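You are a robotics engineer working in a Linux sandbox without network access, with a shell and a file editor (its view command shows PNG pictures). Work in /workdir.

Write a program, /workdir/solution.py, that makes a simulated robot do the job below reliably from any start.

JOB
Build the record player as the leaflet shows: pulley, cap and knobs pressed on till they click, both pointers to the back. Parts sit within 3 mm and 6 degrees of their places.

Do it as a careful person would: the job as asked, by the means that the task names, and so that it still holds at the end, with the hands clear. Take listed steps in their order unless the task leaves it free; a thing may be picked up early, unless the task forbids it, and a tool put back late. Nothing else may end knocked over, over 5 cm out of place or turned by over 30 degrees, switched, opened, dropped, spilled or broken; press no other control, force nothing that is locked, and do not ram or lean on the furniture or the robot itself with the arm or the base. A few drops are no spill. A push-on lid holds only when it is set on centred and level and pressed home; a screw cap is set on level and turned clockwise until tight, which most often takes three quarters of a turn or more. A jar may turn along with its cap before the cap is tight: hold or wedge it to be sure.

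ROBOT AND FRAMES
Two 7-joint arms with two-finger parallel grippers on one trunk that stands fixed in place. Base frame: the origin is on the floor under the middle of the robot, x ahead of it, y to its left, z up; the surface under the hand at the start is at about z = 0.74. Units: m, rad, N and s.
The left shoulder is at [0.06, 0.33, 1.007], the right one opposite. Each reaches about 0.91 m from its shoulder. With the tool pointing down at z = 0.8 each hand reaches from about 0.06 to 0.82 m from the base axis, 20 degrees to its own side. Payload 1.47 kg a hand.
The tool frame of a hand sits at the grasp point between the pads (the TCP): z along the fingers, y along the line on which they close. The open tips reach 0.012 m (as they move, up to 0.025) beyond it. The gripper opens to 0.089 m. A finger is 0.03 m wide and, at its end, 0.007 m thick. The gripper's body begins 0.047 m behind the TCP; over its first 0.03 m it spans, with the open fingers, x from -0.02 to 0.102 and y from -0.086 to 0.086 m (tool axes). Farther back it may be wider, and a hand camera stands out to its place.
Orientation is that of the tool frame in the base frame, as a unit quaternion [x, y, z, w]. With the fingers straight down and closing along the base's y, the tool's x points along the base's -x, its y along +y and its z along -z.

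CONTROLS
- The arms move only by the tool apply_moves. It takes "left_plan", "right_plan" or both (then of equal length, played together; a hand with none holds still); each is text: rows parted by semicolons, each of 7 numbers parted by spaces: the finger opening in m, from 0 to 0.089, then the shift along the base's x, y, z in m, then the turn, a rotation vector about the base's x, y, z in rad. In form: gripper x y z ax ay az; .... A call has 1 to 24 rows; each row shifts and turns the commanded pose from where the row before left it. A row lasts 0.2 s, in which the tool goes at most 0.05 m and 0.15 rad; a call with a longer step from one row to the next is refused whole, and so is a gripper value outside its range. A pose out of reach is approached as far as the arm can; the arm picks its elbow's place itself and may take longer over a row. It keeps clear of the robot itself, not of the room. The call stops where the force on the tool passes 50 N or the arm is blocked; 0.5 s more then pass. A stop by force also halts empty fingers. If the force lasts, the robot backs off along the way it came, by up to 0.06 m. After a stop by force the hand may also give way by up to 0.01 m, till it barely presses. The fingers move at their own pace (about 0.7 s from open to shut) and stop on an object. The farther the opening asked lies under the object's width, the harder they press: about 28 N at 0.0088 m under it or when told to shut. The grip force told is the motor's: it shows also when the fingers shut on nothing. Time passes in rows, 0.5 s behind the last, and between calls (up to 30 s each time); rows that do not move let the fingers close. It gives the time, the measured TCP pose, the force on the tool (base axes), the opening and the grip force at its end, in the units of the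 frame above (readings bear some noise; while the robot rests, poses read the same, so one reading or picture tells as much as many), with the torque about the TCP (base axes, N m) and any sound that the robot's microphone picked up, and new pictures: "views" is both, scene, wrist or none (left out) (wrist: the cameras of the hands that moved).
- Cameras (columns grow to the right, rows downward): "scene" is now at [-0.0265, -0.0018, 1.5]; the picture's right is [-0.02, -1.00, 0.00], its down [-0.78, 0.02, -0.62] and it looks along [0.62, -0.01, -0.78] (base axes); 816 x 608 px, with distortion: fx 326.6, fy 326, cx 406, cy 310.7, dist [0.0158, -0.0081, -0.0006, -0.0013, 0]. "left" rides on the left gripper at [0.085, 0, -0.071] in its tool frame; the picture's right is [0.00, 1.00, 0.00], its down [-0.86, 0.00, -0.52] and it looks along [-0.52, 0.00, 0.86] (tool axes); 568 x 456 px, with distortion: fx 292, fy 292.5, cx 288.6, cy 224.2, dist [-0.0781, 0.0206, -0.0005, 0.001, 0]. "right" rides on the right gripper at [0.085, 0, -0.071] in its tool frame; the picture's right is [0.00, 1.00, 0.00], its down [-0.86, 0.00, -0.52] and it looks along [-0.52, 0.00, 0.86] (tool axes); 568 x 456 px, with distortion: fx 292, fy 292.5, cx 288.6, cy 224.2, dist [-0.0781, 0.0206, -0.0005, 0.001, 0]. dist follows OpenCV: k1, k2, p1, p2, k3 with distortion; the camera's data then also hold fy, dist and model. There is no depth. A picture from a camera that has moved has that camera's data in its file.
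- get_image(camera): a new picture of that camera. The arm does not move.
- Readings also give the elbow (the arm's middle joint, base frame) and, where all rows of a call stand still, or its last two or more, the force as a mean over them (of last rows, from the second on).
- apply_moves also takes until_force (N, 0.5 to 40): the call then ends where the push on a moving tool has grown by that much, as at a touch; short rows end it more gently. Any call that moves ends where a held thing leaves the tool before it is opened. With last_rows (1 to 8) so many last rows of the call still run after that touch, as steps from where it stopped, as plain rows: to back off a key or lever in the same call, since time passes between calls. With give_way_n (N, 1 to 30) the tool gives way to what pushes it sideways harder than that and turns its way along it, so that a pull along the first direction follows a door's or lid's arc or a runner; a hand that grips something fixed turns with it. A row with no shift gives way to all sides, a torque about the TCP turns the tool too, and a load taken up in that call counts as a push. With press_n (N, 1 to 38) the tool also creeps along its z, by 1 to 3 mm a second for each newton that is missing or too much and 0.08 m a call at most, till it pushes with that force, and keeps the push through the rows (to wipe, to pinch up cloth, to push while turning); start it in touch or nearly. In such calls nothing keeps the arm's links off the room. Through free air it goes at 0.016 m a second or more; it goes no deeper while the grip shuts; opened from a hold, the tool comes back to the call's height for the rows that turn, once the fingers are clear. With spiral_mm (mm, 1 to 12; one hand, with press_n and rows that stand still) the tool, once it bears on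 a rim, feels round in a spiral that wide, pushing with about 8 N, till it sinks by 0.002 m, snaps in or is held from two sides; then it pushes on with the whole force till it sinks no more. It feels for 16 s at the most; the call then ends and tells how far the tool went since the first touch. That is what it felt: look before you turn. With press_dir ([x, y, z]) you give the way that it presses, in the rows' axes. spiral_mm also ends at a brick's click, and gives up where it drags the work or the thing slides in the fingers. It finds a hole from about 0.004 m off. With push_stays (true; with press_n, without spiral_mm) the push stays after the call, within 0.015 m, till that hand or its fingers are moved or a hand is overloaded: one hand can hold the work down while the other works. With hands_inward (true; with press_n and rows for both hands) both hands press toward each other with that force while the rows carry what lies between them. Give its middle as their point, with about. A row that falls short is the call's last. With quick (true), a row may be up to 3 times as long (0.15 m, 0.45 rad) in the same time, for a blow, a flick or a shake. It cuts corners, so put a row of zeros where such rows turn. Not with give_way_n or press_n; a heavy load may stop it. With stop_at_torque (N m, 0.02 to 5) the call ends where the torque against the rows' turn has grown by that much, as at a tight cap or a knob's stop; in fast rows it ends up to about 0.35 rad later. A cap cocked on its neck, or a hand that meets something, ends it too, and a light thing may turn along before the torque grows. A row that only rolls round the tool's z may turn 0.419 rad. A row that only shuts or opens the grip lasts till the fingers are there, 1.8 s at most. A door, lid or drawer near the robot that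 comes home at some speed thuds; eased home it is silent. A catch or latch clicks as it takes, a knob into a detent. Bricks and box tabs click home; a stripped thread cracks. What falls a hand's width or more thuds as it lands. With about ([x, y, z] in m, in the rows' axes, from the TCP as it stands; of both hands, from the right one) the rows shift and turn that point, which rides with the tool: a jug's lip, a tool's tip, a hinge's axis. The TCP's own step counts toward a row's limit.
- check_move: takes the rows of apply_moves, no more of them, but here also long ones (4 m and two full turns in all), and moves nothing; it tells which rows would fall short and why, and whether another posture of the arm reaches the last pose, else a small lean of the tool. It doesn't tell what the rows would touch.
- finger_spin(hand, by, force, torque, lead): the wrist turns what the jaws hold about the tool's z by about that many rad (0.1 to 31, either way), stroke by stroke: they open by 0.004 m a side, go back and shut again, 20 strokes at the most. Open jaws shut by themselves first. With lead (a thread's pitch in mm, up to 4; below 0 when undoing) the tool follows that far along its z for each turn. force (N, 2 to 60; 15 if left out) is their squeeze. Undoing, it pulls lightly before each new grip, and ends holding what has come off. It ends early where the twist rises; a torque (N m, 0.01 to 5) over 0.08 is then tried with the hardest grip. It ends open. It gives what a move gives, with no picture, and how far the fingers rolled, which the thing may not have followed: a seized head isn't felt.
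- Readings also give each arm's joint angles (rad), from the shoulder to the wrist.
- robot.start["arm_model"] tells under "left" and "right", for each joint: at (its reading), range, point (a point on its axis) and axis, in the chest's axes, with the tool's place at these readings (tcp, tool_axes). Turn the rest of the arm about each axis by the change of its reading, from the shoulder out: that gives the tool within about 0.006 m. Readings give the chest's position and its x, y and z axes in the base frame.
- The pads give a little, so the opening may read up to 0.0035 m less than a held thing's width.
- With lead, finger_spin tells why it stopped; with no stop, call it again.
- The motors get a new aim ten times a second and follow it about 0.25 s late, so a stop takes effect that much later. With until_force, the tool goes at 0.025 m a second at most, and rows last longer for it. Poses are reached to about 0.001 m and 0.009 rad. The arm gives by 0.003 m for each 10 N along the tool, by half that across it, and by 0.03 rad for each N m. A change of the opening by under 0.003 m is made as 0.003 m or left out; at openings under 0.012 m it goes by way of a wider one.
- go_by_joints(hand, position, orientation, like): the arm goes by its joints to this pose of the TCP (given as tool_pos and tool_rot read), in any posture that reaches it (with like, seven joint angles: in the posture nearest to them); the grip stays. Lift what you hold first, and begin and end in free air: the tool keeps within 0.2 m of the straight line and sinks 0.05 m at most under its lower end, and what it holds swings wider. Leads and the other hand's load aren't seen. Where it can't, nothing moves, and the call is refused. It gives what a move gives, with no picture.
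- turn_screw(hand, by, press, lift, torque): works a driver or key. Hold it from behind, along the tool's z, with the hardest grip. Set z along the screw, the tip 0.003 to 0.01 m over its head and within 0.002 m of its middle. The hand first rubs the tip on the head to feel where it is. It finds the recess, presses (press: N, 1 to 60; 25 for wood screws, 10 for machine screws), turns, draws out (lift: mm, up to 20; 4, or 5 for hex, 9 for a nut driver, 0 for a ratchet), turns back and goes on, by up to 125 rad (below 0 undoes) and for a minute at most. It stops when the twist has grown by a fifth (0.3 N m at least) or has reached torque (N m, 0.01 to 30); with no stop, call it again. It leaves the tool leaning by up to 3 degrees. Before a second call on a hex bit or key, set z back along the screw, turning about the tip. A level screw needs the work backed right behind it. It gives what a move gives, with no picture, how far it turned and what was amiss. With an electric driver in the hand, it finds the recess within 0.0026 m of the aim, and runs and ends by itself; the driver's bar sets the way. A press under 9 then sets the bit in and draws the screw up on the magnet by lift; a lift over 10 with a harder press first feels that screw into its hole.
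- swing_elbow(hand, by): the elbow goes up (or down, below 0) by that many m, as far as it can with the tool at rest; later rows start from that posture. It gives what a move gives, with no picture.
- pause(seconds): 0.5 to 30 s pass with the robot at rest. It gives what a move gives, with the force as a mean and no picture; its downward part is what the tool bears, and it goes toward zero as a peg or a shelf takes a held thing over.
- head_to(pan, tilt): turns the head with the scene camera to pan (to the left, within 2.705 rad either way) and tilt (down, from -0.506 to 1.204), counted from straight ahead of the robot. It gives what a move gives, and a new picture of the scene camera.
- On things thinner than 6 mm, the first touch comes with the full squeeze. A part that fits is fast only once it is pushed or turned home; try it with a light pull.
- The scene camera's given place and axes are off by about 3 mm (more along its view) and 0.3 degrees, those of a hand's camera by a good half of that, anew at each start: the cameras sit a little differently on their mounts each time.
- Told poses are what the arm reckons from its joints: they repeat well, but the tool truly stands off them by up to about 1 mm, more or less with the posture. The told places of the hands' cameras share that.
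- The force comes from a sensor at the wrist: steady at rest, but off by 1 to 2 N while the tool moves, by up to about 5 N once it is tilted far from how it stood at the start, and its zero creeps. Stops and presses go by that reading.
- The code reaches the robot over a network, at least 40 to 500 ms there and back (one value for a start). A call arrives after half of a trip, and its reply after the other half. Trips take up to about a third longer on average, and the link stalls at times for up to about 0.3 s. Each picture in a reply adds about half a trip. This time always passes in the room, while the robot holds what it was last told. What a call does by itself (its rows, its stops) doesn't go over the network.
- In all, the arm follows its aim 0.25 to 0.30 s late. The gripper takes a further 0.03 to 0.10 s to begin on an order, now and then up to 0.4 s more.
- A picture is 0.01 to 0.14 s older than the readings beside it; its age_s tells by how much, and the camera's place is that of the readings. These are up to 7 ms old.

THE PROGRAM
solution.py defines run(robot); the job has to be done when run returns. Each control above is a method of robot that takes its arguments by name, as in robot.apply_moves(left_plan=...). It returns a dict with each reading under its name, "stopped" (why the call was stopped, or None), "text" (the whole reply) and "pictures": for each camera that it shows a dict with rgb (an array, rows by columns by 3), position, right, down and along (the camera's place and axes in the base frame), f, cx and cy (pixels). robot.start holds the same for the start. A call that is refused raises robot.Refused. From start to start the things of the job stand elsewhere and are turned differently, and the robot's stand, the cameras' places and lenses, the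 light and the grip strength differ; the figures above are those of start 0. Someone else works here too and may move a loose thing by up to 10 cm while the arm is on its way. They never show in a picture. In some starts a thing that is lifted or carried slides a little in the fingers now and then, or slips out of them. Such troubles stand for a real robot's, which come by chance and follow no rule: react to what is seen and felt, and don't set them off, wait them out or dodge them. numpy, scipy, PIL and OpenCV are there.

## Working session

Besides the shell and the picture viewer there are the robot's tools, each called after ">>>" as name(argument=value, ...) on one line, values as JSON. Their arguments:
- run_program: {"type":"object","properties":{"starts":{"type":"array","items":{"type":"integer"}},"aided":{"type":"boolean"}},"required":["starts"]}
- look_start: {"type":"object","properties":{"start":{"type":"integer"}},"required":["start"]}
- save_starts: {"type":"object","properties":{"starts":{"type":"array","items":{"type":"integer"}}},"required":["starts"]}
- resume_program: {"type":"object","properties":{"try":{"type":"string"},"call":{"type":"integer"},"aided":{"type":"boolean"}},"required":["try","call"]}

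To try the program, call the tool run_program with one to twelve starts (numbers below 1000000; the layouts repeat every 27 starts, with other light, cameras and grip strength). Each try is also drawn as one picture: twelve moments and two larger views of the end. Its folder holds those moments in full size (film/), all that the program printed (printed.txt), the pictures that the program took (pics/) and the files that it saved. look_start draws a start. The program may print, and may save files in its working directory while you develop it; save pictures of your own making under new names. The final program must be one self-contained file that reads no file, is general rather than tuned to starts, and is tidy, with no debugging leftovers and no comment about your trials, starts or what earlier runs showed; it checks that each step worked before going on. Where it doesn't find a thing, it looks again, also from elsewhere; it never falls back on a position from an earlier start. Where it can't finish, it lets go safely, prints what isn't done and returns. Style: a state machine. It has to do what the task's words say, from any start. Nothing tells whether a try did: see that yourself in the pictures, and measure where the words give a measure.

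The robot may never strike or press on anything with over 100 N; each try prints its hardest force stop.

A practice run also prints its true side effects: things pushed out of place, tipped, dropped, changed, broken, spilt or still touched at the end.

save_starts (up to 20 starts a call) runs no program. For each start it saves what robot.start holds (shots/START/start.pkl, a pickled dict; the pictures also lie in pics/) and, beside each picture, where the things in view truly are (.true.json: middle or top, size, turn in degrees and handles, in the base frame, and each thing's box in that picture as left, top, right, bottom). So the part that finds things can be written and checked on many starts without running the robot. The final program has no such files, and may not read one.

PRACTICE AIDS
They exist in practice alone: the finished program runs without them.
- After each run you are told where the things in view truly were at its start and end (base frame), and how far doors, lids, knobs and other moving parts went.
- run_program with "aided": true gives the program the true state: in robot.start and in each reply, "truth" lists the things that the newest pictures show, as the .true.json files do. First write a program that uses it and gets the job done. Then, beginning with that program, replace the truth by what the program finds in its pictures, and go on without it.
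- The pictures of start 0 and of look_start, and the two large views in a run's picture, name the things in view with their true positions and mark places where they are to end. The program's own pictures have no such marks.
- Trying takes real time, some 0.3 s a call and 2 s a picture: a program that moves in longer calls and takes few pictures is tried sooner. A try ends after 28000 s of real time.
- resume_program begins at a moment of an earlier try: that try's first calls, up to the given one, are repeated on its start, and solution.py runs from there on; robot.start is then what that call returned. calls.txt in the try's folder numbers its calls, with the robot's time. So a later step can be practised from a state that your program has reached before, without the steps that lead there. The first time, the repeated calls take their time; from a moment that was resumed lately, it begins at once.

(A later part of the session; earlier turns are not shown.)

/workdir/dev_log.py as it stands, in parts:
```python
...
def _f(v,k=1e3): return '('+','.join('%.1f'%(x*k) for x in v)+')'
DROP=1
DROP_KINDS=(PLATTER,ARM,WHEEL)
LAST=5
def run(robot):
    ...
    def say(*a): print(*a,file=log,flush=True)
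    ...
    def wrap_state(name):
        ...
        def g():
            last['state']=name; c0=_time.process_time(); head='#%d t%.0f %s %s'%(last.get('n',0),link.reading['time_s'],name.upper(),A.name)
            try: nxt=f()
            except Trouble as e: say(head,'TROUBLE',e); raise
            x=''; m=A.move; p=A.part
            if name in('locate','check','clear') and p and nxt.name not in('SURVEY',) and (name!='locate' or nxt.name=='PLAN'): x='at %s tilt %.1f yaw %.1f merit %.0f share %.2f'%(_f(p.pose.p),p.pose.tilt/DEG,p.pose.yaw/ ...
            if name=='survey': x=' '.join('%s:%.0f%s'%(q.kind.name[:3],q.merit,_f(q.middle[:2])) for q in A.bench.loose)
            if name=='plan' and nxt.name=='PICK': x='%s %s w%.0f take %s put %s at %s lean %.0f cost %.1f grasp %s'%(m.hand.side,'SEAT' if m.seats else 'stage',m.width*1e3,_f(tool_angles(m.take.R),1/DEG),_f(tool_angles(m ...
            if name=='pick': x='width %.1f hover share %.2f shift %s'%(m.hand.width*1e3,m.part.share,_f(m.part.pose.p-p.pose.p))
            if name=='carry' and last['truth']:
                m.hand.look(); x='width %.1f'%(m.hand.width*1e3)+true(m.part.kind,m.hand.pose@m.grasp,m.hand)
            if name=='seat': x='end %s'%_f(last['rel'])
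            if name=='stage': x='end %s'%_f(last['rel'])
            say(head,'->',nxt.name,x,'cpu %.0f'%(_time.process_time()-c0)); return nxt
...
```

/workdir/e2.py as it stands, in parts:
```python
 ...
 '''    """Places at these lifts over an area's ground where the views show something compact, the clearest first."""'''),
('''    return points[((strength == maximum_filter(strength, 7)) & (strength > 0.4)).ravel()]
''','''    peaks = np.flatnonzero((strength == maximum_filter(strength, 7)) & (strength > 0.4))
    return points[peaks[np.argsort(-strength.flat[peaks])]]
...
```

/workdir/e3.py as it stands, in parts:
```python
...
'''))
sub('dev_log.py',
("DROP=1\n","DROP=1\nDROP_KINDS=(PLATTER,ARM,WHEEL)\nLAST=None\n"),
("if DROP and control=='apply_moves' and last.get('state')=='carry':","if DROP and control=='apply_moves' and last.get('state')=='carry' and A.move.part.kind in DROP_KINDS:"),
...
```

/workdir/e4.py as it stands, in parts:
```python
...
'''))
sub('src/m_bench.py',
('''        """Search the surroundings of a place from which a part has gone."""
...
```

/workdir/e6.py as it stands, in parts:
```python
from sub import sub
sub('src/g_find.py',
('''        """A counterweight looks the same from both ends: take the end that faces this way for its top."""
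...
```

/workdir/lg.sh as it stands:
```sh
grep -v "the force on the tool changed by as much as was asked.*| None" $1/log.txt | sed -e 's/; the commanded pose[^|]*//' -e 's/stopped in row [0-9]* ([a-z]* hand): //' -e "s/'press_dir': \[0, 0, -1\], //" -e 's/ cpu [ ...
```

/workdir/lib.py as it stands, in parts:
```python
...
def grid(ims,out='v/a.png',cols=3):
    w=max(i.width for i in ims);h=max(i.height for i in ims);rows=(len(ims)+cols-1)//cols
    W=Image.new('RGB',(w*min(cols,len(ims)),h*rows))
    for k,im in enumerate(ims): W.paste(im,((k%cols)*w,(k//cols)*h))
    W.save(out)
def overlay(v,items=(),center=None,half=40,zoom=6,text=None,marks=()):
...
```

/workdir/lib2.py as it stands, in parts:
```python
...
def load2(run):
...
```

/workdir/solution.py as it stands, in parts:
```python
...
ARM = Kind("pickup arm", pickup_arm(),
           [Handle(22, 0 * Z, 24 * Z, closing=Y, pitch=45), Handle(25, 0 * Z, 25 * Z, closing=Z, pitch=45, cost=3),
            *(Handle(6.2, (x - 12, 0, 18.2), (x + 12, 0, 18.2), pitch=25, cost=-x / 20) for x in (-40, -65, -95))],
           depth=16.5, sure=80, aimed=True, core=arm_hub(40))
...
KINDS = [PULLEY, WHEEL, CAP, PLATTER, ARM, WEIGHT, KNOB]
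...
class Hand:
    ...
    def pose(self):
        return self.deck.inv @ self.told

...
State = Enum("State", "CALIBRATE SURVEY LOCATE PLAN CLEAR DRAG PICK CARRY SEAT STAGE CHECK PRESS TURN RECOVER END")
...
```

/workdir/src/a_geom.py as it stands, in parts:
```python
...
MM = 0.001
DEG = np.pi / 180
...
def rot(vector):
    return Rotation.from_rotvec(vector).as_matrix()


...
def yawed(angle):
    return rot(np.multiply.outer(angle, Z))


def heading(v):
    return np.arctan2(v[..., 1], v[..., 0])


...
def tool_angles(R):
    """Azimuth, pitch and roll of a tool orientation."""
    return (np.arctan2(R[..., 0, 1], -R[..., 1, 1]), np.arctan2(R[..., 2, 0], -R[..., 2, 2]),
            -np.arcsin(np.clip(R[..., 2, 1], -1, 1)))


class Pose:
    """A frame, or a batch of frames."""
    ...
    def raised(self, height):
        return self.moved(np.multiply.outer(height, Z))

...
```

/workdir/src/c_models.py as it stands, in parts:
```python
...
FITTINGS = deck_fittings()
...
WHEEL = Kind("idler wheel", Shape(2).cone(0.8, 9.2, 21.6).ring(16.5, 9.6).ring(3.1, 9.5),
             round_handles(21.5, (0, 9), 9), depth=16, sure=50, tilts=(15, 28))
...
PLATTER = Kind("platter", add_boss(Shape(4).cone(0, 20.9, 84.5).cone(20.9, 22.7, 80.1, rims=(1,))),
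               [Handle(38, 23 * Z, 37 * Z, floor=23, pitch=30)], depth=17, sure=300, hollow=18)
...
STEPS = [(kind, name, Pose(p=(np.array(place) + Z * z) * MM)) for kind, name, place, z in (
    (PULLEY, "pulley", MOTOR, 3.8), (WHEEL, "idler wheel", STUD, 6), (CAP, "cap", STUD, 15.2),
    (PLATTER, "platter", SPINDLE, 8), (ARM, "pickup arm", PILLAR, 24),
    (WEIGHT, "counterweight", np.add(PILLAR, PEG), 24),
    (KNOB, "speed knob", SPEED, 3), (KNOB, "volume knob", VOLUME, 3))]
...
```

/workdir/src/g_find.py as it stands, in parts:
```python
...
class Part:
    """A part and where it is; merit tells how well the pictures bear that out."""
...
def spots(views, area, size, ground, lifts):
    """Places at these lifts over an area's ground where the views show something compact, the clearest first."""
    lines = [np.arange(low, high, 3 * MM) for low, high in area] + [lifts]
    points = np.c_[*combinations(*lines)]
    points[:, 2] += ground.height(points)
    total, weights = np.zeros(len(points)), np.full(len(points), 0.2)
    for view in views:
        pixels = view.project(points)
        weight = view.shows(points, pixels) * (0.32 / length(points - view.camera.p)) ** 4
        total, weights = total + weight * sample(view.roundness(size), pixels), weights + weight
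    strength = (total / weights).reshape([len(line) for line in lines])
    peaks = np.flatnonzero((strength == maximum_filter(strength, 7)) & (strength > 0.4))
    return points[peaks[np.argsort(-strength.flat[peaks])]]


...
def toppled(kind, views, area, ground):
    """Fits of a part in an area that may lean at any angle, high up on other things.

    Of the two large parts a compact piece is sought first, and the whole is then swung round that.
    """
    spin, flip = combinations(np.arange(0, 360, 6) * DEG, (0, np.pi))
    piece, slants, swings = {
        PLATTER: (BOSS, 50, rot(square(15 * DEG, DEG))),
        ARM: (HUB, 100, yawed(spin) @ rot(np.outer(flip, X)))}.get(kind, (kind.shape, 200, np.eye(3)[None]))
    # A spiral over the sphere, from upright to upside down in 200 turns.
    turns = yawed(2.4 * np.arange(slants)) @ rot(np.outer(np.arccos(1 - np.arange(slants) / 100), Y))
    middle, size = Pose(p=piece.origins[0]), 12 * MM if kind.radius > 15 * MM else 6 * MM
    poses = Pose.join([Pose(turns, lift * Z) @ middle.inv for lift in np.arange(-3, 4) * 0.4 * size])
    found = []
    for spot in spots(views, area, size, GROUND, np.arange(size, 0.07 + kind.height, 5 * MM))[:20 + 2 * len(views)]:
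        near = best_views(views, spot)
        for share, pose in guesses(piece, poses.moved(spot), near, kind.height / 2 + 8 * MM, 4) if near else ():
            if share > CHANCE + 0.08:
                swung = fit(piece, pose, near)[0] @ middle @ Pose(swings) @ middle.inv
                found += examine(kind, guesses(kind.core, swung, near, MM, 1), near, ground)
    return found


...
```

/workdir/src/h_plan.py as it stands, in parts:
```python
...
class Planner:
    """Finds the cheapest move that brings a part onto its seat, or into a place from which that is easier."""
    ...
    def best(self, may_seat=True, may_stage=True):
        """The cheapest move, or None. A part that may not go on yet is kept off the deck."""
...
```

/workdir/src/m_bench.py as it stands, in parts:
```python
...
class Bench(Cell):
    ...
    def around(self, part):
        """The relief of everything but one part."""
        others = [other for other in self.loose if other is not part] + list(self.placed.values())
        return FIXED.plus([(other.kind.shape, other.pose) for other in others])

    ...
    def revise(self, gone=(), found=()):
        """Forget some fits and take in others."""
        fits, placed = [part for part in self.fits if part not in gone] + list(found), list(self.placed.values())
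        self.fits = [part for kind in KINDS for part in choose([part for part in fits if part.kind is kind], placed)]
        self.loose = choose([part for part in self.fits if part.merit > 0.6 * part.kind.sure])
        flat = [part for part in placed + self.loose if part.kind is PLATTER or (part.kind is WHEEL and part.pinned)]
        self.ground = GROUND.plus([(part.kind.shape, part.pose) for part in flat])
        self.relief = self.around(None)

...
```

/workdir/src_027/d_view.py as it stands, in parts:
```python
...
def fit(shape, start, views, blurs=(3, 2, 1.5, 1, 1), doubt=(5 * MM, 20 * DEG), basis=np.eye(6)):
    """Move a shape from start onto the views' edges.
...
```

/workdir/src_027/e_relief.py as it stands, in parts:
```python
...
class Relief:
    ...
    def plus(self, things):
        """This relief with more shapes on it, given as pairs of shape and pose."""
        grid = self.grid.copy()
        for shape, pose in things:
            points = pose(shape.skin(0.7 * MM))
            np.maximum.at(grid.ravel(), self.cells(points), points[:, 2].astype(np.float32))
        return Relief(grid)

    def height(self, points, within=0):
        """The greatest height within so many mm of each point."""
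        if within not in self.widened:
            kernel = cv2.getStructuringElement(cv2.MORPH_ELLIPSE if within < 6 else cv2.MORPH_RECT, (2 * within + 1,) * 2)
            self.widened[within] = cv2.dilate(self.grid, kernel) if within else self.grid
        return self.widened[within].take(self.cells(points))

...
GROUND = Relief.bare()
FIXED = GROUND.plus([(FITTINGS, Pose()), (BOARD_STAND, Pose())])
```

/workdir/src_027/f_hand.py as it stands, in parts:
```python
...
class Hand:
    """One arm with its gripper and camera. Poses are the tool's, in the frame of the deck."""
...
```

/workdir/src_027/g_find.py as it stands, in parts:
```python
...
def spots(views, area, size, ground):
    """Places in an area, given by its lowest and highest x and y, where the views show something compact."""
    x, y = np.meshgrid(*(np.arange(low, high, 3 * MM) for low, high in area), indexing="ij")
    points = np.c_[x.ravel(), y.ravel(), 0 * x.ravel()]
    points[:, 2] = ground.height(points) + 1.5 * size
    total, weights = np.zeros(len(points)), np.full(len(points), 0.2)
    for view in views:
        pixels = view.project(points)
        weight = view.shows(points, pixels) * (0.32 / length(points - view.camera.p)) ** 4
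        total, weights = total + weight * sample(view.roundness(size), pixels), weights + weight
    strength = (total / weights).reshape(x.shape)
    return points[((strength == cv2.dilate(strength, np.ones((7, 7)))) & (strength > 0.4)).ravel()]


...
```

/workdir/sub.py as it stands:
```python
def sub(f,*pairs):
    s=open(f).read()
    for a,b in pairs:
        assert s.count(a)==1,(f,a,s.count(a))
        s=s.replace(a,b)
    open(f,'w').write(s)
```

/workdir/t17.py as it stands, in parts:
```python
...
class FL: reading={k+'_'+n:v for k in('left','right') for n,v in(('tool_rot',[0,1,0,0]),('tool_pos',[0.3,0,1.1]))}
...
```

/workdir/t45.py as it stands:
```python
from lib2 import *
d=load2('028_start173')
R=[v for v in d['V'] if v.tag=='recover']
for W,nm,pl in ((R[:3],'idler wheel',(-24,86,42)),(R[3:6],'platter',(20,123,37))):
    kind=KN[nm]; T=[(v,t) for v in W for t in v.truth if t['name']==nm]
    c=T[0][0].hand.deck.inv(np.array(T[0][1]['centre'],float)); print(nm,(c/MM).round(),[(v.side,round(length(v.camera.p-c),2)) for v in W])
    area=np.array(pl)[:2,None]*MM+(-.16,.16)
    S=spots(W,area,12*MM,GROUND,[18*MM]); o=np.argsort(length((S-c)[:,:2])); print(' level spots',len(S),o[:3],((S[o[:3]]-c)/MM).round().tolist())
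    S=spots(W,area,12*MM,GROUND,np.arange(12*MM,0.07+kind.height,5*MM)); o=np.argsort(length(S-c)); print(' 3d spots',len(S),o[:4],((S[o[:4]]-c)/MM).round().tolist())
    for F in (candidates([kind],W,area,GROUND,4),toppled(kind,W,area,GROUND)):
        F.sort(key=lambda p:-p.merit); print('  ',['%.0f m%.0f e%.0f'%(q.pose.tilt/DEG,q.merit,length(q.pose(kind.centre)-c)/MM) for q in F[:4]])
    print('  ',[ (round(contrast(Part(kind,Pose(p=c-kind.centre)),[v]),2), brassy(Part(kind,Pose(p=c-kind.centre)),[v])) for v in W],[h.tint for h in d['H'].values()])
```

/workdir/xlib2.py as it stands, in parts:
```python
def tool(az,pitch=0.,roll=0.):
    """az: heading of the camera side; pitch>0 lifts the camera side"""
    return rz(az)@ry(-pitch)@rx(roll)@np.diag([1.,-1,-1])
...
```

```bash
cd /workdir && cat > e7.py <<'EOF'
from sub import sub
sub('src/g_find.py',
(" where the views show something compact, the clearest first."," where the views show something compact."),
('''    peaks = np.flatnonzero((strength == maximum_filter(strength, 7)) & (strength > 0.4))
    return points[peaks[np.argsort(-strength.flat[peaks])]]
''','''    return points[((strength == maximum_filter(strength, 7)) & (strength > 0.4)).ravel()]
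'''),
("5 * MM))[:20 + 2 * len(views)]:","5 * MM)):"))
sub('src/m_bench.py',
("        flat = [part for part in placed + self.loose if part.kind is PLATTER or (part.kind is WHEEL and part.pinned)]",
 "        flat = [part for part in placed + self.loose if part.kind is PLATTER or (part.kind is WHEEL and part in placed)]"))
EOF
python3 e7.py; python3 t45.py | grep "m[0-9]"; cat > t46.py <<'EOF'
from lib2 import *
d=load2('028_start173')
C=[v for v in d['V'] if v.tag=='calibrate']
ims=[]
for v in C:
    p,sh,n=fit(FITTINGS,Pose(),[v],(2,1.5,1),(2*MM,0.01*DEG)); print(v.n,v.side,'share %.2f'%sh,n,(p.p/MM).round(1),np.round(np.array(tool_angles(v.tool.R))/DEG),(v.tool.p/MM).round())
for v in C[5:10]+C[15:16]: ims.append(overlay(v,[(FITTINGS,Pose())],zoom=0.9,text='n%d'%v.n))
grid(ims)
EOF
python3 t46.py
```

```text
   ['0 m181 e1', '0 m181 e1', '0 m180 e1', '0 m180 e1']
   ['0 m181 e1', '59 m-0 e162', '126 m0 e156', '128 m-0 e143']
   ['27 m633 e0', '27 m633 e0', '27 m633 e0', '27 m633 e0']
8 left share 0.67 813 [-0.1  0.1  0. ] [ 0. 20.  0.] [-77.  66. 145.]
11 left share 0.65 753 [ 0.  -0.1  0. ] [ 90. -10.  -0.] [-25.  64.  89.]
15 left share 0.74 436 [ 0.3  0.1 -0.1] [-75.  30.   0.] [-41. 131.  65.]
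18 left share 0.59 405 [0.1 0.3 0.4] [-150.  -10.    0.] [-17.  80.  91.]
21 left share 0.69 587 [-0.1  0.1  0.1] [-60.  10.  -0.] [-38. -29.  82.]
26 right share 0.74 789 [0.3 0.3 0.3] [30. 20. -0.] [-60. -83. 145.]
30 right share 0.61 524 [0.2 0.3 0.4] [165. -30.  -0.] [-36. -55.  89.]
34 right share 0.73 639 [-0.1  0.3 -0. ] [-15.  30.  -0.] [-76. -44.  65.]
37 right share 0.55 752 [ 0.1 -0.3 -1. ] [-90. -30.  -0.] [-19. -77.  89.]
40 right share 0.78 414 [-0.7  0.4  0.2] [30. 30.  0.] [-75.  47.  66.]
51 left share 0.67 815 [ 0.1 -0.  -0.1] [ 0. 20.  0.] [-77.  65. 154.]
54 left share 0.63 762 [0.  0.1 0.1] [105. -10.  -0.] [-24.  70.  99.]
58 left share 0.73 474 [ 0.   0.1 -0. ] [-75.  30.  -0.] [-40. 132.  75.]
61 left share 0.59 404 [ 0.1 -0.1 -0.1] [-150.  -10.   -0.] [-21.  76.  99.]
64 left share 0.69 526 [-0.2 -0.   0.2] [-45.  10.   0.] [-45. -37.  92.]
69 right share 0.73 790 [ 0.3 -0.2  0.2] [30. 20. -0.] [-58. -83. 156.]
73 right share 0.60 766 [ 0.1  0.  -0.4] [-105.  -30.    0.] [-25. -83.  96.]
76 right share 0.77 666 [0.1 0.  0.1] [-15.  30.  -0.] [-77. -43.  76.]
80 right share 0.62 706 [0.2 0.3 0.1] [-180.  -30.    0.] [-44. -59.  95.]
84 right share 0.78 483 [-0.6  0.1 -0. ] [45. 30.  0.] [-66.  34.  75.]
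```

View /workdir/v/a.png

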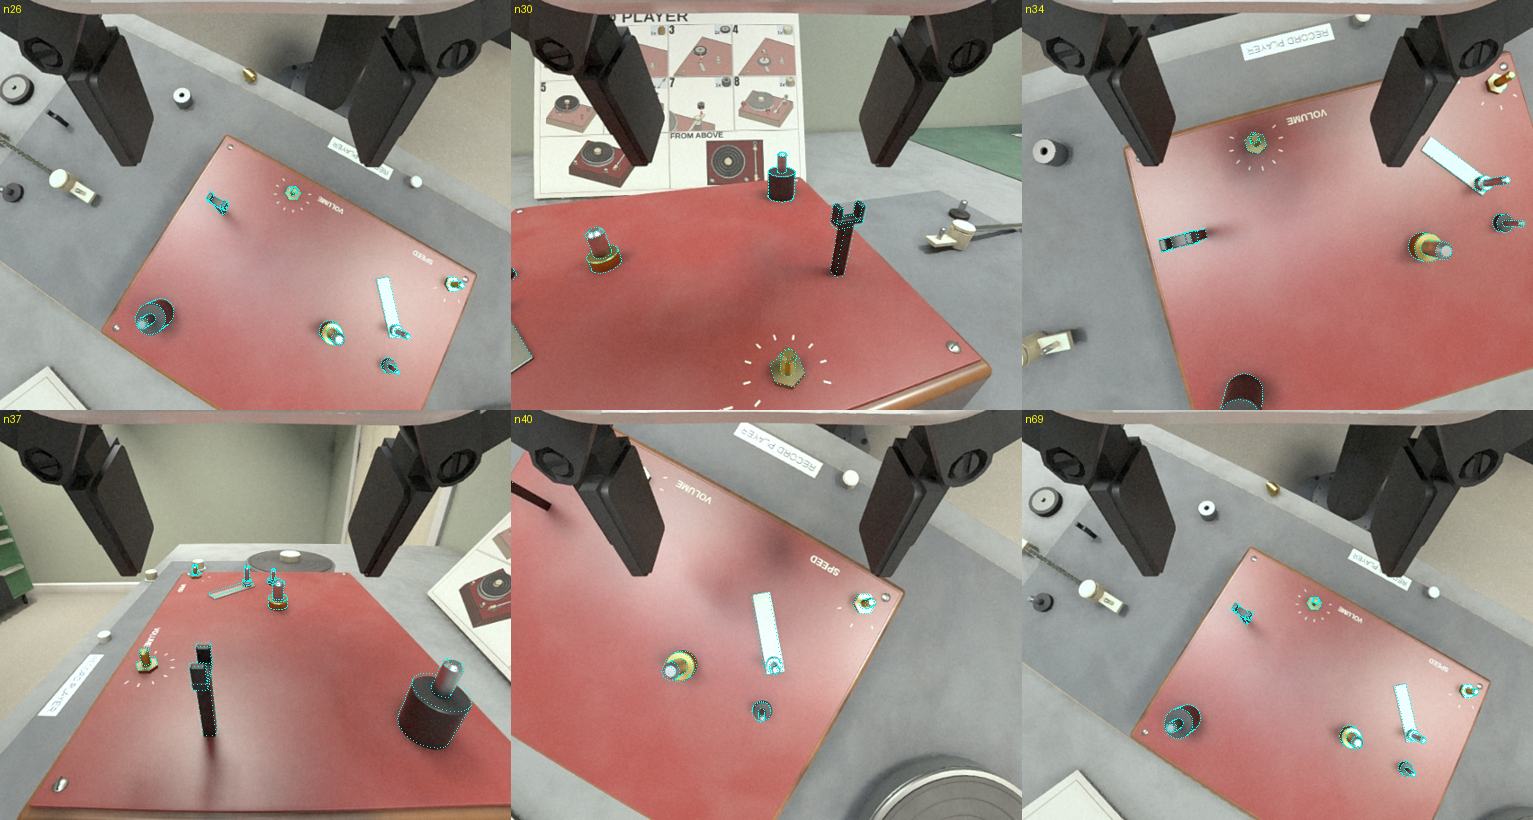

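```bash
cd /workdir && cat > e8.py <<'EOF'
from sub import sub
sub('dev_log.py',
("DROP=1\n","DROP=0\nFORCE_DRAG=1\n"),("LAST=5","LAST=None"),("DROP_KINDS=(PLATTER,ARM,WHEEL)","DROP_KINDS=KINDS"),
("            try: nxt=f()\n","""            if FORCE_DRAG and name=='plan' and not A.visits[State.DRAG] and not A.fast and A.part.kind is A.kind: say(head,'forced drag'); return State.DRAG
            try: nxt=f()
"""),
("            if name=='seat':","            if name=='drag': x='expect %s'%[_f(q.pose.p) for q in A.bench.loose if q.share==0.5]+' tool %s'%_f(tool_angles(A.bench.working.pose.R),1/DEG)\n            if name=='seat':"))
EOF
python3 e8.py && cat src/*.py dev_log.py > solution.py && python3 -c "import solution"
```

```text
(no output)
```

>>> run_program(starts=[174,175,176], aided=true)

```text
start 174: the program ran to its end; ended at 859 s after 602 calls; force stops 0; side effects: none; picture: runs/029_start174/film.png
truly, at the start (base frame, m): idler wheel middle [0.514, -0.081, 0.755], turned -96.0 degrees; platter middle [0.555, 0.491, 0.77], turned -149.0 degrees; pickup arm middle [0.412, -0.199, 0.761], turned -178.0 degrees; counterweight middle [0.368, -0.14, 0.758], turned 3.0 degrees; motor pulley middle [0.392, -0.013, 0.757], turned -118.0 degrees; idler cap middle [0.322, 0.118, 0.747], turned -94.0 degrees; pointer knob middle [0.549, 0.303, 0.76], turned -40.0 degrees; pointer knob middle [0.485, 0.333, 0.76], turned -27.0 degrees; record player plinth middle [0.527, 0.125, 0.804], turned -90.0 degrees; grey job board middle [0.497, 0.125, 0.759], turned -90.0 degrees
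truly, at the end (base frame, m): platter middle [0.532, 0.16, 0.838], turned 176.0 degrees; pickup arm middle [0.533, 0.021, 0.847], turned -90.0 degrees; counterweight middle [0.622, 0.025, 0.852], turned 54.0 degrees; pointer knob middle [0.441, 0.073, 0.823], turned -89.0 degrees; pointer knob middle [0.441, 0.241, 0.823], turned -91.0 degrees; valve carton middle [0.562, -0.808, 0.752], turned -10.0 degrees; brown mailer left inner wall middle [0.447, -0.906, 0.741], turned to -0.0 degrees (shut 90.0, open 0.0)
truly, parts that move: brown mailer left inner wall turns from 90 (shut) to 0 (open) degrees: -0 at the start, -0 to -0 on the way, -0 at the end
platter: no hand gets at the platter
platter: carrying failed: stopped in row 10 (left hand): the held thing left the tool; the commanded pose is now the measured one
The record player is built.

start 175: the program ran to its end; ended at 765 s after 522 calls; force stops 0; side effects: none; picture: runs/029_start175/film.png
truly, at the start (base frame, m): idler wheel middle [0.768, -0.016, 0.755], turned -68.0 degrees; platter middle [0.684, 0.521, 0.77], turned -89.0 degrees; pickup arm middle [0.619, -0.155, 0.761], turned 100.0 degrees; counterweight middle [0.542, -0.017, 0.758], turned -102.0 degrees; motor pulley middle [0.658, -0.034, 0.757], turned -102.0 degrees; idler cap middle [0.622, -0.075, 0.756], turned 149.0 degrees; pointer knob middle [0.496, 0.34, 0.76], turned 93.0 degrees; pointer knob middle [0.499, 0.231, 0.76], turned -110.0 degrees; record player plinth middle [0.677, 0.175, 0.804], turned -90.0 degrees; grey job board middle [0.647, 0.175, 0.759], turned -90.0 degrees
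truly, at the end (base frame, m): platter middle [0.682, 0.21, 0.838], turned -119.0 degrees; pickup arm middle [0.683, 0.071, 0.847], turned -91.0 degrees; counterweight middle [0.773, 0.075, 0.852], turned -142.0 degrees; pointer knob middle [0.591, 0.291, 0.823], turned -90.0 degrees; pointer knob middle [0.591, 0.123, 0.823], turned -89.0 degrees; brown mailer left inner wall middle [0.597, -0.856, 0.741], turned to -0.0 degrees (shut 90.0, open 0.0)
truly, parts that move: brown mailer left inner wall turns from 90 (shut) to 0 (open) degrees: -0 at the start, -0 to -0 on the way, -0 at the end
idler wheel: the idler wheel is no longer where it was
platter: no hand gets at the platter
The record player is built.

start 176: the program ran to its end; ended at 1136 s after 635 calls; force stops 0; side effects: none; picture: runs/029_start176/film.png
truly, at the start (base frame, m): idler wheel middle [0.427, 0.004, 0.755], turned -167.0 degrees; platter middle [0.478, 0.52, 0.77], turned 51.0 degrees; pickup arm middle [0.468, -0.166, 0.757], turned -70.0 degrees; counterweight middle [0.216, 0.146, 0.753], turned -36.0 degrees; motor pulley middle [0.488, 0.057, 0.757], turned 70.0 degrees; idler cap middle [0.231, 0.256, 0.756], turned -47.0 degrees; pointer knob middle [0.267, 0.207, 0.76], turned -19.0 degrees; pointer knob middle [0.269, 0.31, 0.76], turned -161.0 degrees; record player plinth middle [0.427, 0.225, 0.804], turned -90.0 degrees; grey job board middle [0.397, 0.225, 0.759], turned -90.0 degrees; record player leaflet middle [0.795, 0.19, 0.873], turned -106.0 degrees
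truly, at the end (base frame, m): platter middle [0.432, 0.26, 0.838], turned 11.0 degrees; pickup arm middle [0.433, 0.121, 0.847], turned -91.0 degrees; counterweight middle [0.521, 0.124, 0.852], turned 152.0 degrees; pointer knob middle [0.341, 0.173, 0.823], turned -89.0 degrees; pointer knob middle [0.341, 0.341, 0.823], turned -91.0 degrees; valve carton middle [0.462, -0.708, 0.752], turned -10.0 degrees; brown mailer left inner wall middle [0.347, -0.807, 0.741], turned to -0.0 degrees (shut 90.0, open 0.0); brown mailer left wall top middle [0.347, -0.838, 0.741], turned to -0.0 degrees (shut 90.0, open 0.0); brown mailer left back ear middle [0.426, -0.88, 0.741], turned to 0.0 degrees (shut 90.0, open 0.0); brown mailer left outer wall middle [0.347, -0.87, 0.741], turned to -0.0 degrees (shut 90.0, open 0.0); brown mailer left lid wing middle [0.507, -0.89, 0.741], turned to 0.0 degrees (shut 90.0, open 0.0); brown mailer left front ear middle [0.268, -0.88, 0.741], turned to -0.0 degrees (shut 90.0, open 0.0)
truly, parts that move: brown mailer left inner wall turns from 90 (shut) to 0 (open) degrees: -0 at the start, -0 to -0 on the way, -0 at the end; brown mailer left wall top turns from 90 (shut) to 0 (open) degrees: -0 at the start, -0 to -0 on the way, -0 at the end; brown mailer left back ear turns from 90 (shut) to 0 (open) degrees: 0 at the start, 0 to 0 on the way, 0 at the end; brown mailer left outer wall turns from 90 (shut) to 0 (open) degrees: -0 at the start, -0 to -0 on the way, -0 at the end; brown mailer left lid wing turns from 90 (shut) to 0 (open) degrees: 0 at the start, 0 to 0 on the way, 0 at the end; brown mailer left front ear turns from 90 (shut) to 0 (open) degrees: -0 at the start, -0 to -0 on the way, -0 at the end
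pulley: carrying failed: stopped in row 19 (left hand): the held thing left the tool; the commanded pose is now the measured one
platter: no hand gets at the platter
counterweight: no hand gets at the counterweight
speed knob: carrying failed: stopped in row 8 (right hand): the held thing left the tool; the commanded pose is now the measured one
The record player is built.
```

```bash
cd /workdir && for s in 174 175 176; do echo "== $s"; bash lg.sh runs/029_start$s 190 | grep -v "check:" | grep -B1 -A2 "forced drag" | grep -v "forced\|^--" | sed 's/ merit.*true-off.*) / /; s/^#[0-9]* t[0-9]* //; s/cpu.*//' | cut -c1-120; done
```

```text
== 174
LOCATE pulley -> PLAN at (-131.8,-130.0,-53.5) tilt 90.0 yaw 59.8 tilt 90 yaw -118.0
DRAG pulley -> LOCATE expect ['(-161.1,-113.2,-53.5)'] tool (40.0,0.0,-0.3)
LOCATE pulley -> PLAN at (-139.6,-126.0,-53.5) tilt 90.0 yaw -115.4 tilt 90 yaw 154.0
LOCATE idler wheel -> PLAN at (-14.2,-206.0,-60.0) tilt 0.0 yaw -138.0 tilt 0 yaw -96.0
DRAG idler wheel -> LOCATE expect ['(0.8,-206.0,-60.0)'] tool (-40.0,0.0,-0.0)
LOCATE idler wheel -> PLAN at (-14.2,-206.1,-60.0) tilt 0.0 yaw -156.8 tilt 0 yaw -96.0
LOCATE cap -> PLAN at (-200.4,-6.1,-64.0) tilt 90.0 yaw 177.7 tilt 86 yaw -94.0
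DRAG cap -> LOCATE expect ['(-185.4,-6.1,-64.0)'] tool (60.0,0.1,-0.2)
LOCATE cap -> LOCATE 
LOCATE platter -> PLAN at (29.3,364.7,-60.0) tilt 0.0 yaw 102.0 tilt 0 yaw -149.0
DRAG platter TROUBLE no hand gets at the platter
RECOVER platter -> LOCATE 
LOCATE pickup arm -> PLAN at (-110.0,-383.1,-59.3) tilt 2.6 yaw -87.6 tilt 3 yaw -178.0
DRAG pickup arm -> LOCATE expect ['(-93.1,-412.3,-59.3)'] tool (10.0,0.2,-0.2)
LOCATE pickup arm -> PLAN at (-105.2,-397.7,-60.1) tilt 1.5 yaw -74.6 tilt 1 yaw -165.0
LOCATE counterweight -> PLAN at (-158.4,-265.2,-60.0) tilt 0.0 yaw -108.2 tilt 0 yaw 3.0
DRAG counterweight -> LOCATE expect ['(-143.4,-265.2,-60.0)'] tool (-60.0,-0.1,-0.1)
LOCATE counterweight -> PLAN at (-160.3,-264.0,-60.0) tilt 0.0 yaw -172.7 tilt 0 yaw 3.0
LOCATE speed knob -> PLAN at (-41.1,207.7,-60.0) tilt 0.0 yaw 63.2 tilt 0 yaw -27.0
DRAG speed knob -> LOCATE expect ['(-41.1,222.7,-60.0)'] tool (-0.0,0.0,0.2)
LOCATE speed knob -> PLAN at (-41.8,207.5,-60.0) tilt 0.0 yaw 60.3 tilt 0 yaw -31.0
LOCATE volume knob -> PLAN at (22.5,177.4,-60.0) tilt 0.0 yaw 49.2 tilt 0 yaw -40.0
DRAG volume knob -> LOCATE expect ['(30.0,190.4,-60.0)'] tool (50.2,0.1,-0.2)
LOCATE volume knob -> PLAN at (22.8,177.5,-60.0) tilt 0.0 yaw 50.0 tilt 0 yaw -40.0
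== 175
LOCATE pulley -> PLAN at (-16.6,-200.4,-53.5) tilt 90.0 yaw -103.1 tilt 90 yaw -102.0
DRAG pulley -> LOCATE expect ['(-1.6,-200.4,-53.5)'] tool (29.9,10.0,-0.0)
LOCATE pulley -> PLAN at (-6.3,-202.9,-53.5) tilt 90.0 yaw 83.1 tilt 90 yaw -8.0
LOCATE idler wheel -> PLAN at (90.6,-191.0,-60.0) tilt 0.0 yaw 178.3 tilt 0 yaw -68.0
DRAG idler wheel -> LOCATE expect ['(83.1,-203.9,-60.0)'] tool (60.2,34.9,0.1)
LOCATE idler wheel -> PLAN at (91.3,-190.7,-60.0) tilt 0.0 yaw -109.0 tilt 0 yaw -67.0
LOCATE cap -> PLAN at (-55.1,-249.7,-60.0) tilt 0.0 yaw -112.5 tilt 0 yaw 149.0
DRAG cap -> LOCATE expect ['(-40.1,-249.7,-60.0)'] tool (20.1,-0.1,-0.1)
LOCATE cap -> PLAN at (-52.8,-250.2,-60.0) tilt 0.0 yaw 17.1 tilt 0 yaw 149.0
LOCATE platter -> PLAN at (6.8,346.5,-60.0) tilt 0.0 yaw 17.8 tilt 0 yaw -89.0
DRAG platter TROUBLE no hand gets at the platter
RECOVER platter -> LOCATE 
LOCATE pickup arm -> PLAN at (-115.6,-346.0,-59.6) tilt 2.6 yaw -169.9 tilt 3 yaw 100.0
DRAG pickup arm -> LOCATE expect ['(-98.7,-316.8,-59.6)'] tool (20.0,0.2,0.2)
LOCATE pickup arm -> PLAN at (-115.7,-346.2,-59.9) tilt 2.9 yaw -169.4 tilt 3 yaw 101.0
LOCATE counterweight -> PLAN at (-134.3,-192.6,-60.0) tilt 0.0 yaw -90.3 tilt 0 yaw -102.0
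DRAG counterweight -> LOCATE expect ['(-119.3,-192.6,-60.0)'] tool (-70.2,0.1,0.2)
LOCATE counterweight -> PLAN at (-133.9,-191.4,-60.0) tilt 0.0 yaw 164.7 tilt 0 yaw -102.0
LOCATE speed knob -> PLAN at (-180.9,165.1,-60.0) tilt 0.0 yaw -177.2 tilt 0 yaw 93.0
DRAG speed knob -> LOCATE expect ['(-167.9,172.6,-60.0)'] tool (-0.0,-0.1,-0.1)
LOCATE speed knob -> PLAN at (-181.1,165.0,-60.0) tilt 0.0 yaw -177.5 tilt 0 yaw 93.0
LOCATE volume knob -> PLAN at (-177.8,56.4,-60.0) tilt 0.0 yaw -20.8 tilt 0 yaw -110.0
DRAG volume knob -> LOCATE expect ['(-170.3,69.4,-60.0)'] tool (-10.0,-0.0,0.3)
LOCATE volume knob -> PLAN at (-178.0,56.0,-60.0) tilt 0.0 yaw -20.5 tilt 0 yaw -110.0
== 176
LOCATE pulley -> PLAN at (58.0,-177.5,-53.5) tilt 90.0 yaw -106.3 tilt 90 yaw 70.0 
DRAG pulley -> LOCATE expect ['(74.8,-206.7,-53.5)'] tool (-89.9,0.0,-0.0)
LOCATE pulley -> PLAN at (67.6,-181.3,-53.5) tilt 90.0 yaw -124.3 tilt 90 yaw -35.0
LOCATE idler wheel -> PLAN at (0.0,-221.3,-60.0) tilt 0.0 yaw -102.2 tilt 0 yaw -167.0
DRAG idler wheel -> LOCATE expect ['(15.0,-221.3,-60.0)'] tool (-40.1,0.1,0.0)
LOCATE idler wheel -> PLAN at (0.5,-221.1,-60.0) tilt 0.0 yaw 169.8 tilt 0 yaw -167.0
LOCATE cap -> PLAN at (-196.2,30.8,-60.0) tilt 0.0 yaw 141.9 tilt 0 yaw -47.0
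DRAG cap -> LOCATE expect ['(-181.2,30.8,-60.0)'] tool (49.9,-0.0,-0.1)
LOCATE cap -> PLAN at (-196.6,30.1,-60.0) tilt 0.0 yaw 152.4 tilt 0 yaw -40.0
LOCATE platter -> PLAN at (50.7,295.4,-60.0) tilt 0.0 yaw 178.4 tilt 0 yaw 51.0
DRAG platter TROUBLE no hand gets at the platter
RECOVER platter -> LOCATE 
LOCATE pickup arm -> PLAN at (97.0,-365.9,-59.3) tilt 6.9 yaw 19.7 tilt 7 yaw -70.0
DRAG pickup arm -> LOCATE expect ['(97.0,-399.7,-59.3)'] tool (19.9,0.1,-0.1)
LOCATE pickup arm -> PLAN at (98.7,-366.0,-58.8) tilt 6.9 yaw 18.3 tilt 7 yaw -72.0
LOCATE counterweight -> PLAN at (-205.7,-80.8,-63.5) tilt 43.2 yaw -179.7 tilt 44 yaw -36.0
DRAG counterweight TROUBLE no hand gets at the counterweight
RECOVER counterweight -> LOCATE 
LOCATE speed knob -> PLAN at (-158.6,84.5,-60.0) tilt 0.0 yaw -70.6 tilt 0 yaw -161.0
DRAG speed knob -> LOCATE expect ['(-166.1,97.5,-60.0)'] tool (69.8,10.1,-0.0)
LOCATE speed knob -> PLAN at (-156.9,84.3,-60.0) tilt 0.0 yaw -69.1 tilt 0 yaw -159.0
LOCATE volume knob -> PLAN at (-138.4,-80.4,-60.0) tilt 0.0 yaw 130.5 tilt 0 yaw 41.0
DRAG volume knob -> LOCATE expect ['(-167.6,-63.6,-60.0)'] tool (169.9,0.1,0.0)
LOCATE volume knob -> PLAN at (-137.6,-80.5,-60.0) tilt 0.0 yaw 132.3 tilt 0 yaw 43.0
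```

```bash
cd /workdir && cat t26.py
```

```text
from t17 import *
rng=np.random.default_rng(int(sys.argv[1])); H=[Hand(FL,k) for k in('left','right')]
fixed=GROUND.plus([(FITTINGS,Pose()),(BOARD_STAND,Pose())]); t00=time.time()
while time.time()-t00<float(sys.argv[2]):
    i=rng.choice([0,1,2,4,5,6,7]); kind,name,seat=STEPS[i]
    D=Pose(p=(rng.choice([0.477,0.577,0.627,0.677]),rng.choice([-0.025,0.075,0.175]),0.811))
    for h in H: h.deck=D
    placed=[Part(k,s) for k,_,s in STEPS[:i]]; around=fixed.plus([(p.kind.shape,p.pose) for p in placed])
    ground=GROUND.plus([(p.kind.shape,p.pose) for p in placed if p.kind is PLATTER])
    for _ in range(400):
        xy=np.array([rng.uniform(-0.16,0.11),rng.uniform(-0.19,0.19)])
        tilt=rng.choice([0,90,90,180])*DEG*(kind not in(WHEEL,ARM)); R=yawed(rng.uniform(0,7))@rot(tilt*Y)
        if kind is ARM: R=R@rot(rng.choice([0,0,90,-90,180])*DEG*X)
        po=Pose(R,np.r_[xy,0]-R@kind.middle); pts=po(kind.skin); lv=ground.height(np.r_[xy,0]); po=po.raised(lv-pts[:,2].min()); pts=po(kind.skin)
        if around.gap(pts)>-1e-4 and np.ptp(ground.height(pts))<0.003 and around.gap(pts,20)<-0.004: break
    else: continue
    part=Part(kind,po); txt=''
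    for k in range(3):
        m=Planner(H,part,seat,ground,around).best()
        if m: txt+=' cost %.0f'%m.cost; break
        pts=part.pose(kind.skin); top=pts[pts[:,2]>pts[:,2].max()-0.5*MM].mean(0); W=ways_out(part,ground,around)
        for sh in W[:6]:
            t=touching(H,top,around,sh)
            if t: txt+=' drag %s'%(sh[:2]*1e3).round(); part=Part(kind,part.pose.moved(sh)); break
        else: txt+=' NONE ways %d'%len(W); break
    else: txt+=' NONE'
    print(name[:3],round(tilt/DEG),'deck',D.p[:2],'lv',round(lv*1e3),'at',(xy*1e3).round().astype(int).tolist(),txt,flush=True)
```

```bash
cd /workdir && cat > t26.py <<'EOF'
from t17 import *
rng=np.random.default_rng(int(sys.argv[1])); H=[Hand(FL,k) for k in('left','right')]
fixed=FIXED; t00=time.time()
while time.time()-t00<float(sys.argv[2]):
    i=rng.choice([0,1,2,4,5,6,7]); kind,name,seat=STEPS[i]
    D=Pose(p=(rng.choice([0.477,0.577,0.627,0.677]),rng.choice([-0.025,0.075,0.175]),0.811))
    for h in H: h.deck=D
    placed=[Part(k,s) for k,_,s in STEPS[:i]]; around=fixed.plus([(p.kind.shape,p.pose) for p in placed])
    ground=GROUND.plus([(p.kind.shape,p.pose) for p in placed if p.kind is PLATTER])
    for _ in range(400):
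        xy=np.array([rng.uniform(-0.16,0.11),rng.uniform(-0.19,0.19)])
        tilt=rng.choice([0,90,90,180])*DEG*(kind not in(WHEEL,ARM)); R=yawed(rng.uniform(0,7))@rot(tilt*Y)
        if kind is ARM: R=R@rot(rng.choice([0,0,90,-90,180])*DEG*X)
        po=Pose(R,np.r_[xy,0]-R@kind.middle); pts=po(kind.skin); lv=ground.height(np.r_[xy,0]); po=po.raised(lv-pts[:,2].min()); pts=po(kind.skin)
        if around.gap(pts)>-1e-4 and np.ptp(ground.height(pts))<0.003 and around.gap(pts,20)<-0.004: break
    else: continue
    part=Part(kind,po)
    m=Planner(H,part,seat,ground,around).best()
    gap=min([w for w in range(1,22) if around.gap(pts,w)<-0.004]+[99])
    print(name[:3],round(tilt/DEG),'deck',D.p[:2],'lv',round(lv*1e3),'at',(xy*1e3).round().astype(int).tolist(),'axis %.0f'%(heading(po.axis)/DEG),'gap',gap,'cost %.0f'%m.cost if m else 'NONE',flush=True)
EOF
(OMP_NUM_THREADS=1 python3 t26.py 1 420 > mc1.txt 2>&1 &) ; OMP_NUM_THREADS=1 python3 t26.py 2 420 > mc2.txt 2>&1; sleep 15; cat mc1.txt mc2.txt | wc -l; cat mc1.txt mc2.txt | grep -c NONE; cat mc1.txt mc2.txt | grep NONE | sort | cut -c1-100
```

```text
925
72
cap 0 deck [ 0.477 -0.025] lv -60 at [-117, 79] axis 0 gap 1 NONE
cap 0 deck [0.477 0.075] lv -60 at [-21, -148] axis 0 gap 1 NONE
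cap 90 deck [ 0.577 -0.025] lv -60 at [3, -152] axis 109 gap 5 NONE
cap 90 deck [0.477 0.075] lv -60 at [-126, 32] axis -18 gap 10 NONE
cap 90 deck [0.477 0.075] lv -60 at [-128, 82] axis -32 gap 11 NONE
cap 90 deck [0.477 0.075] lv -60 at [27, -149] axis 81 gap 4 NONE
cap 90 deck [0.477 0.175] lv -60 at [-133, 69] axis 136 gap 15 NONE
cap 90 deck [0.477 0.175] lv -60 at [-68, 155] axis 23 gap 7 NONE
cap 90 deck [0.577 0.075] lv -60 at [-123, -77] axis 164 gap 7 NONE
cap 90 deck [0.577 0.075] lv -60 at [83, 154] axis 31 gap 6 NONE
cap 90 deck [0.627 0.075] lv -60 at [-120, -134] axis 153 gap 2 NONE
cap 90 deck [0.627 0.175] lv -60 at [-124, 28] axis 46 gap 7 NONE
cap 90 deck [0.627 0.175] lv -60 at [81, -155] axis -58 gap 8 NONE
cap 90 deck [0.627 0.175] lv -60 at [98, 157] axis -147 gap 9 NONE
cap 90 deck [0.677 0.175] lv -60 at [-119, -134] axis 83 gap 2 NONE
cap 90 deck [0.677 0.175] lv -60 at [-5, 158] axis -142 gap 10 NONE
cou 90 deck [ 0.477 -0.025] lv 0 at [50, -73] axis -36 gap 7 NONE
cou 90 deck [ 0.677 -0.025] lv -60 at [-16, -155] axis 28 gap 2 NONE
cou 90 deck [ 0.677 -0.025] lv -60 at [-61, -156] axis -40 gap 3 NONE
cou 90 deck [ 0.677 -0.025] lv 0 at [53, -126] axis 28 gap 5 NONE
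cou 90 deck [0.477 0.075] lv 0 at [37, -85] axis -106 gap 3 NONE
cou 90 deck [0.477 0.175] lv 0 at [83, -74] axis -148 gap 7 NONE
cou 90 deck [0.627 0.175] lv -60 at [91, -166] axis -169 gap 14 NONE
cou 90 deck [0.627 0.175] lv 0 at [-83, -77] axis -111 gap 4 NONE
cou 90 deck [0.677 0.075] lv 0 at [96, -80] axis -3 gap 2 NONE
pic 0 deck [ 0.477 -0.025] lv -60 at [24, 155] axis -89 gap 2 NONE
pic 0 deck [ 0.577 -0.025] lv -60 at [-136, 16] axis -1 gap 15 NONE
pic 0 deck [ 0.577 -0.025] lv -60 at [83, 161] axis -89 gap 10 NONE
pic 0 deck [0.477 0.175] lv -60 at [-80, 168] axis 93 gap 14 NONE
pic 0 deck [0.577 0.075] lv -60 at [44, 158] axis -87 gap 1 NONE
pic 0 deck [0.627 0.075] lv -60 at [-125, -101] axis -2 gap 1 NONE
pic 0 deck [0.627 0.075] lv -60 at [-73, 160] axis -91 gap 7 NONE
pic 0 deck [0.627 0.175] lv -60 at [0, 154] axis 94 gap 1 NONE
pic 0 deck [0.677 0.175] lv -60 at [-124, 116] axis 0 gap 3 NONE
pic 0 deck [0.677 0.175] lv -60 at [3, 156] axis 0 gap 5 NONE
pul 90 deck [ 0.477 -0.025] lv -60 at [71, 164] axis -40 gap 15 NONE
pul 90 deck [ 0.477 -0.025] lv -60 at [77, 148] axis -156 gap 1 NONE
pul 90 deck [ 0.677 -0.025] lv -60 at [-127, 135] axis -163 gap 6 NONE
pul 90 deck [ 0.677 -0.025] lv -60 at [-41, -163] axis 45 gap 14 NONE
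pul 90 deck [ 0.677 -0.025] lv -60 at [-89, -149] axis 18 gap 2 NONE
pul 90 deck [0.477 0.075] lv -60 at [-132, -2] axis 145 gap 11 NONE
pul 90 deck [0.477 0.075] lv -60 at [17, 158] axis 142 gap 7 NONE
pul 90 deck [0.577 0.175] lv -60 at [-125, -113] axis -36 gap 5 NONE
pul 90 deck [0.577 0.175] lv -60 at [-127, 96] axis 131 gap 6 NONE
pul 90 deck [0.677 0.075] lv -60 at [-125, -53] axis 34 gap 5 NONE
pul 90 deck [0.677 0.075] lv -60 at [-49, 152] axis -136 gap 3 NONE
pul 90 deck [0.677 0.075] lv -60 at [100, 152] axis 24 gap 2 NONE
pul 90 deck [0.677 0.075] lv -60 at [97, -165] axis -35 gap 15 NONE
pul 90 deck [0.677 0.075] lv 0 at [72, -74] axis -174 gap 7 NONE
spe 90 deck [ 0.477 -0.025] lv 0 at [-24, -67] axis 20 gap 7 NONE
spe 90 deck [ 0.477 -0.025] lv 0 at [51, -125] axis 21 gap 4 NONE
spe 90 deck [ 0.577 -0.025] lv -60 at [60, -155] axis -119 gap 2 NONE
spe 90 deck [ 0.577 -0.025] lv 0 at [-13, -75] axis 33 gap 8 NONE
spe 90 deck [ 0.577 -0.025] lv 0 at [26, -74] axis -31 gap 10 NONE
spe 90 deck [ 0.677 -0.025] lv 0 at [31, -65] axis 42 gap 5 NONE
spe 90 deck [0.477 0.075] lv -60 at [-126, -105] axis -135 gap 2 NONE
spe 90 deck [0.477 0.175] lv 0 at [75, -71] axis 144 gap 5 NONE
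spe 90 deck [0.577 0.075] lv 0 at [-61, -55] axis -58 gap 9 NONE
spe 90 deck [0.577 0.175] lv -60 at [-124, 132] axis 33 gap 1 NONE
spe 90 deck [0.627 0.075] lv 0 at [-28, -67] axis 18 gap 8 NONE
spe 90 deck [0.627 0.075] lv 0 at [-65, 105] axis 6 gap 1 NONE
spe 90 deck [0.677 0.075] lv -60 at [20, 162] axis -31 gap 9 NONE
spe 90 deck [0.677 0.175] lv -60 at [-127, -18] axis 70 gap 5 NONE
vol 90 deck [ 0.477 -0.025] lv 0 at [44, -58] axis -25 gap 2 NONE
vol 90 deck [ 0.677 -0.025] lv 0 at [-47, 125] axis 57 gap 6 NONE
vol 90 deck [0.477 0.075] lv -60 at [-128, -46] axis -121 gap 4 NONE
vol 90 deck [0.477 0.075] lv 0 at [-69, -31] axis -99 gap 1 NONE
vol 90 deck [0.577 0.075] lv -60 at [16, -156] axis 127 gap 3 NONE
vol 90 deck [0.577 0.175] lv 0 at [-52, -78] axis 50 gap 5 NONE
vol 90 deck [0.627 0.075] lv 0 at [-93, 89] axis 1 gap 5 NONE
vol 90 deck [0.677 0.075] lv -60 at [-126, 68] axis -49 gap 3 NONE
vol 90 deck [0.677 0.175] lv 0 at [-72, -31] axis 168 gap 3 NONE
```

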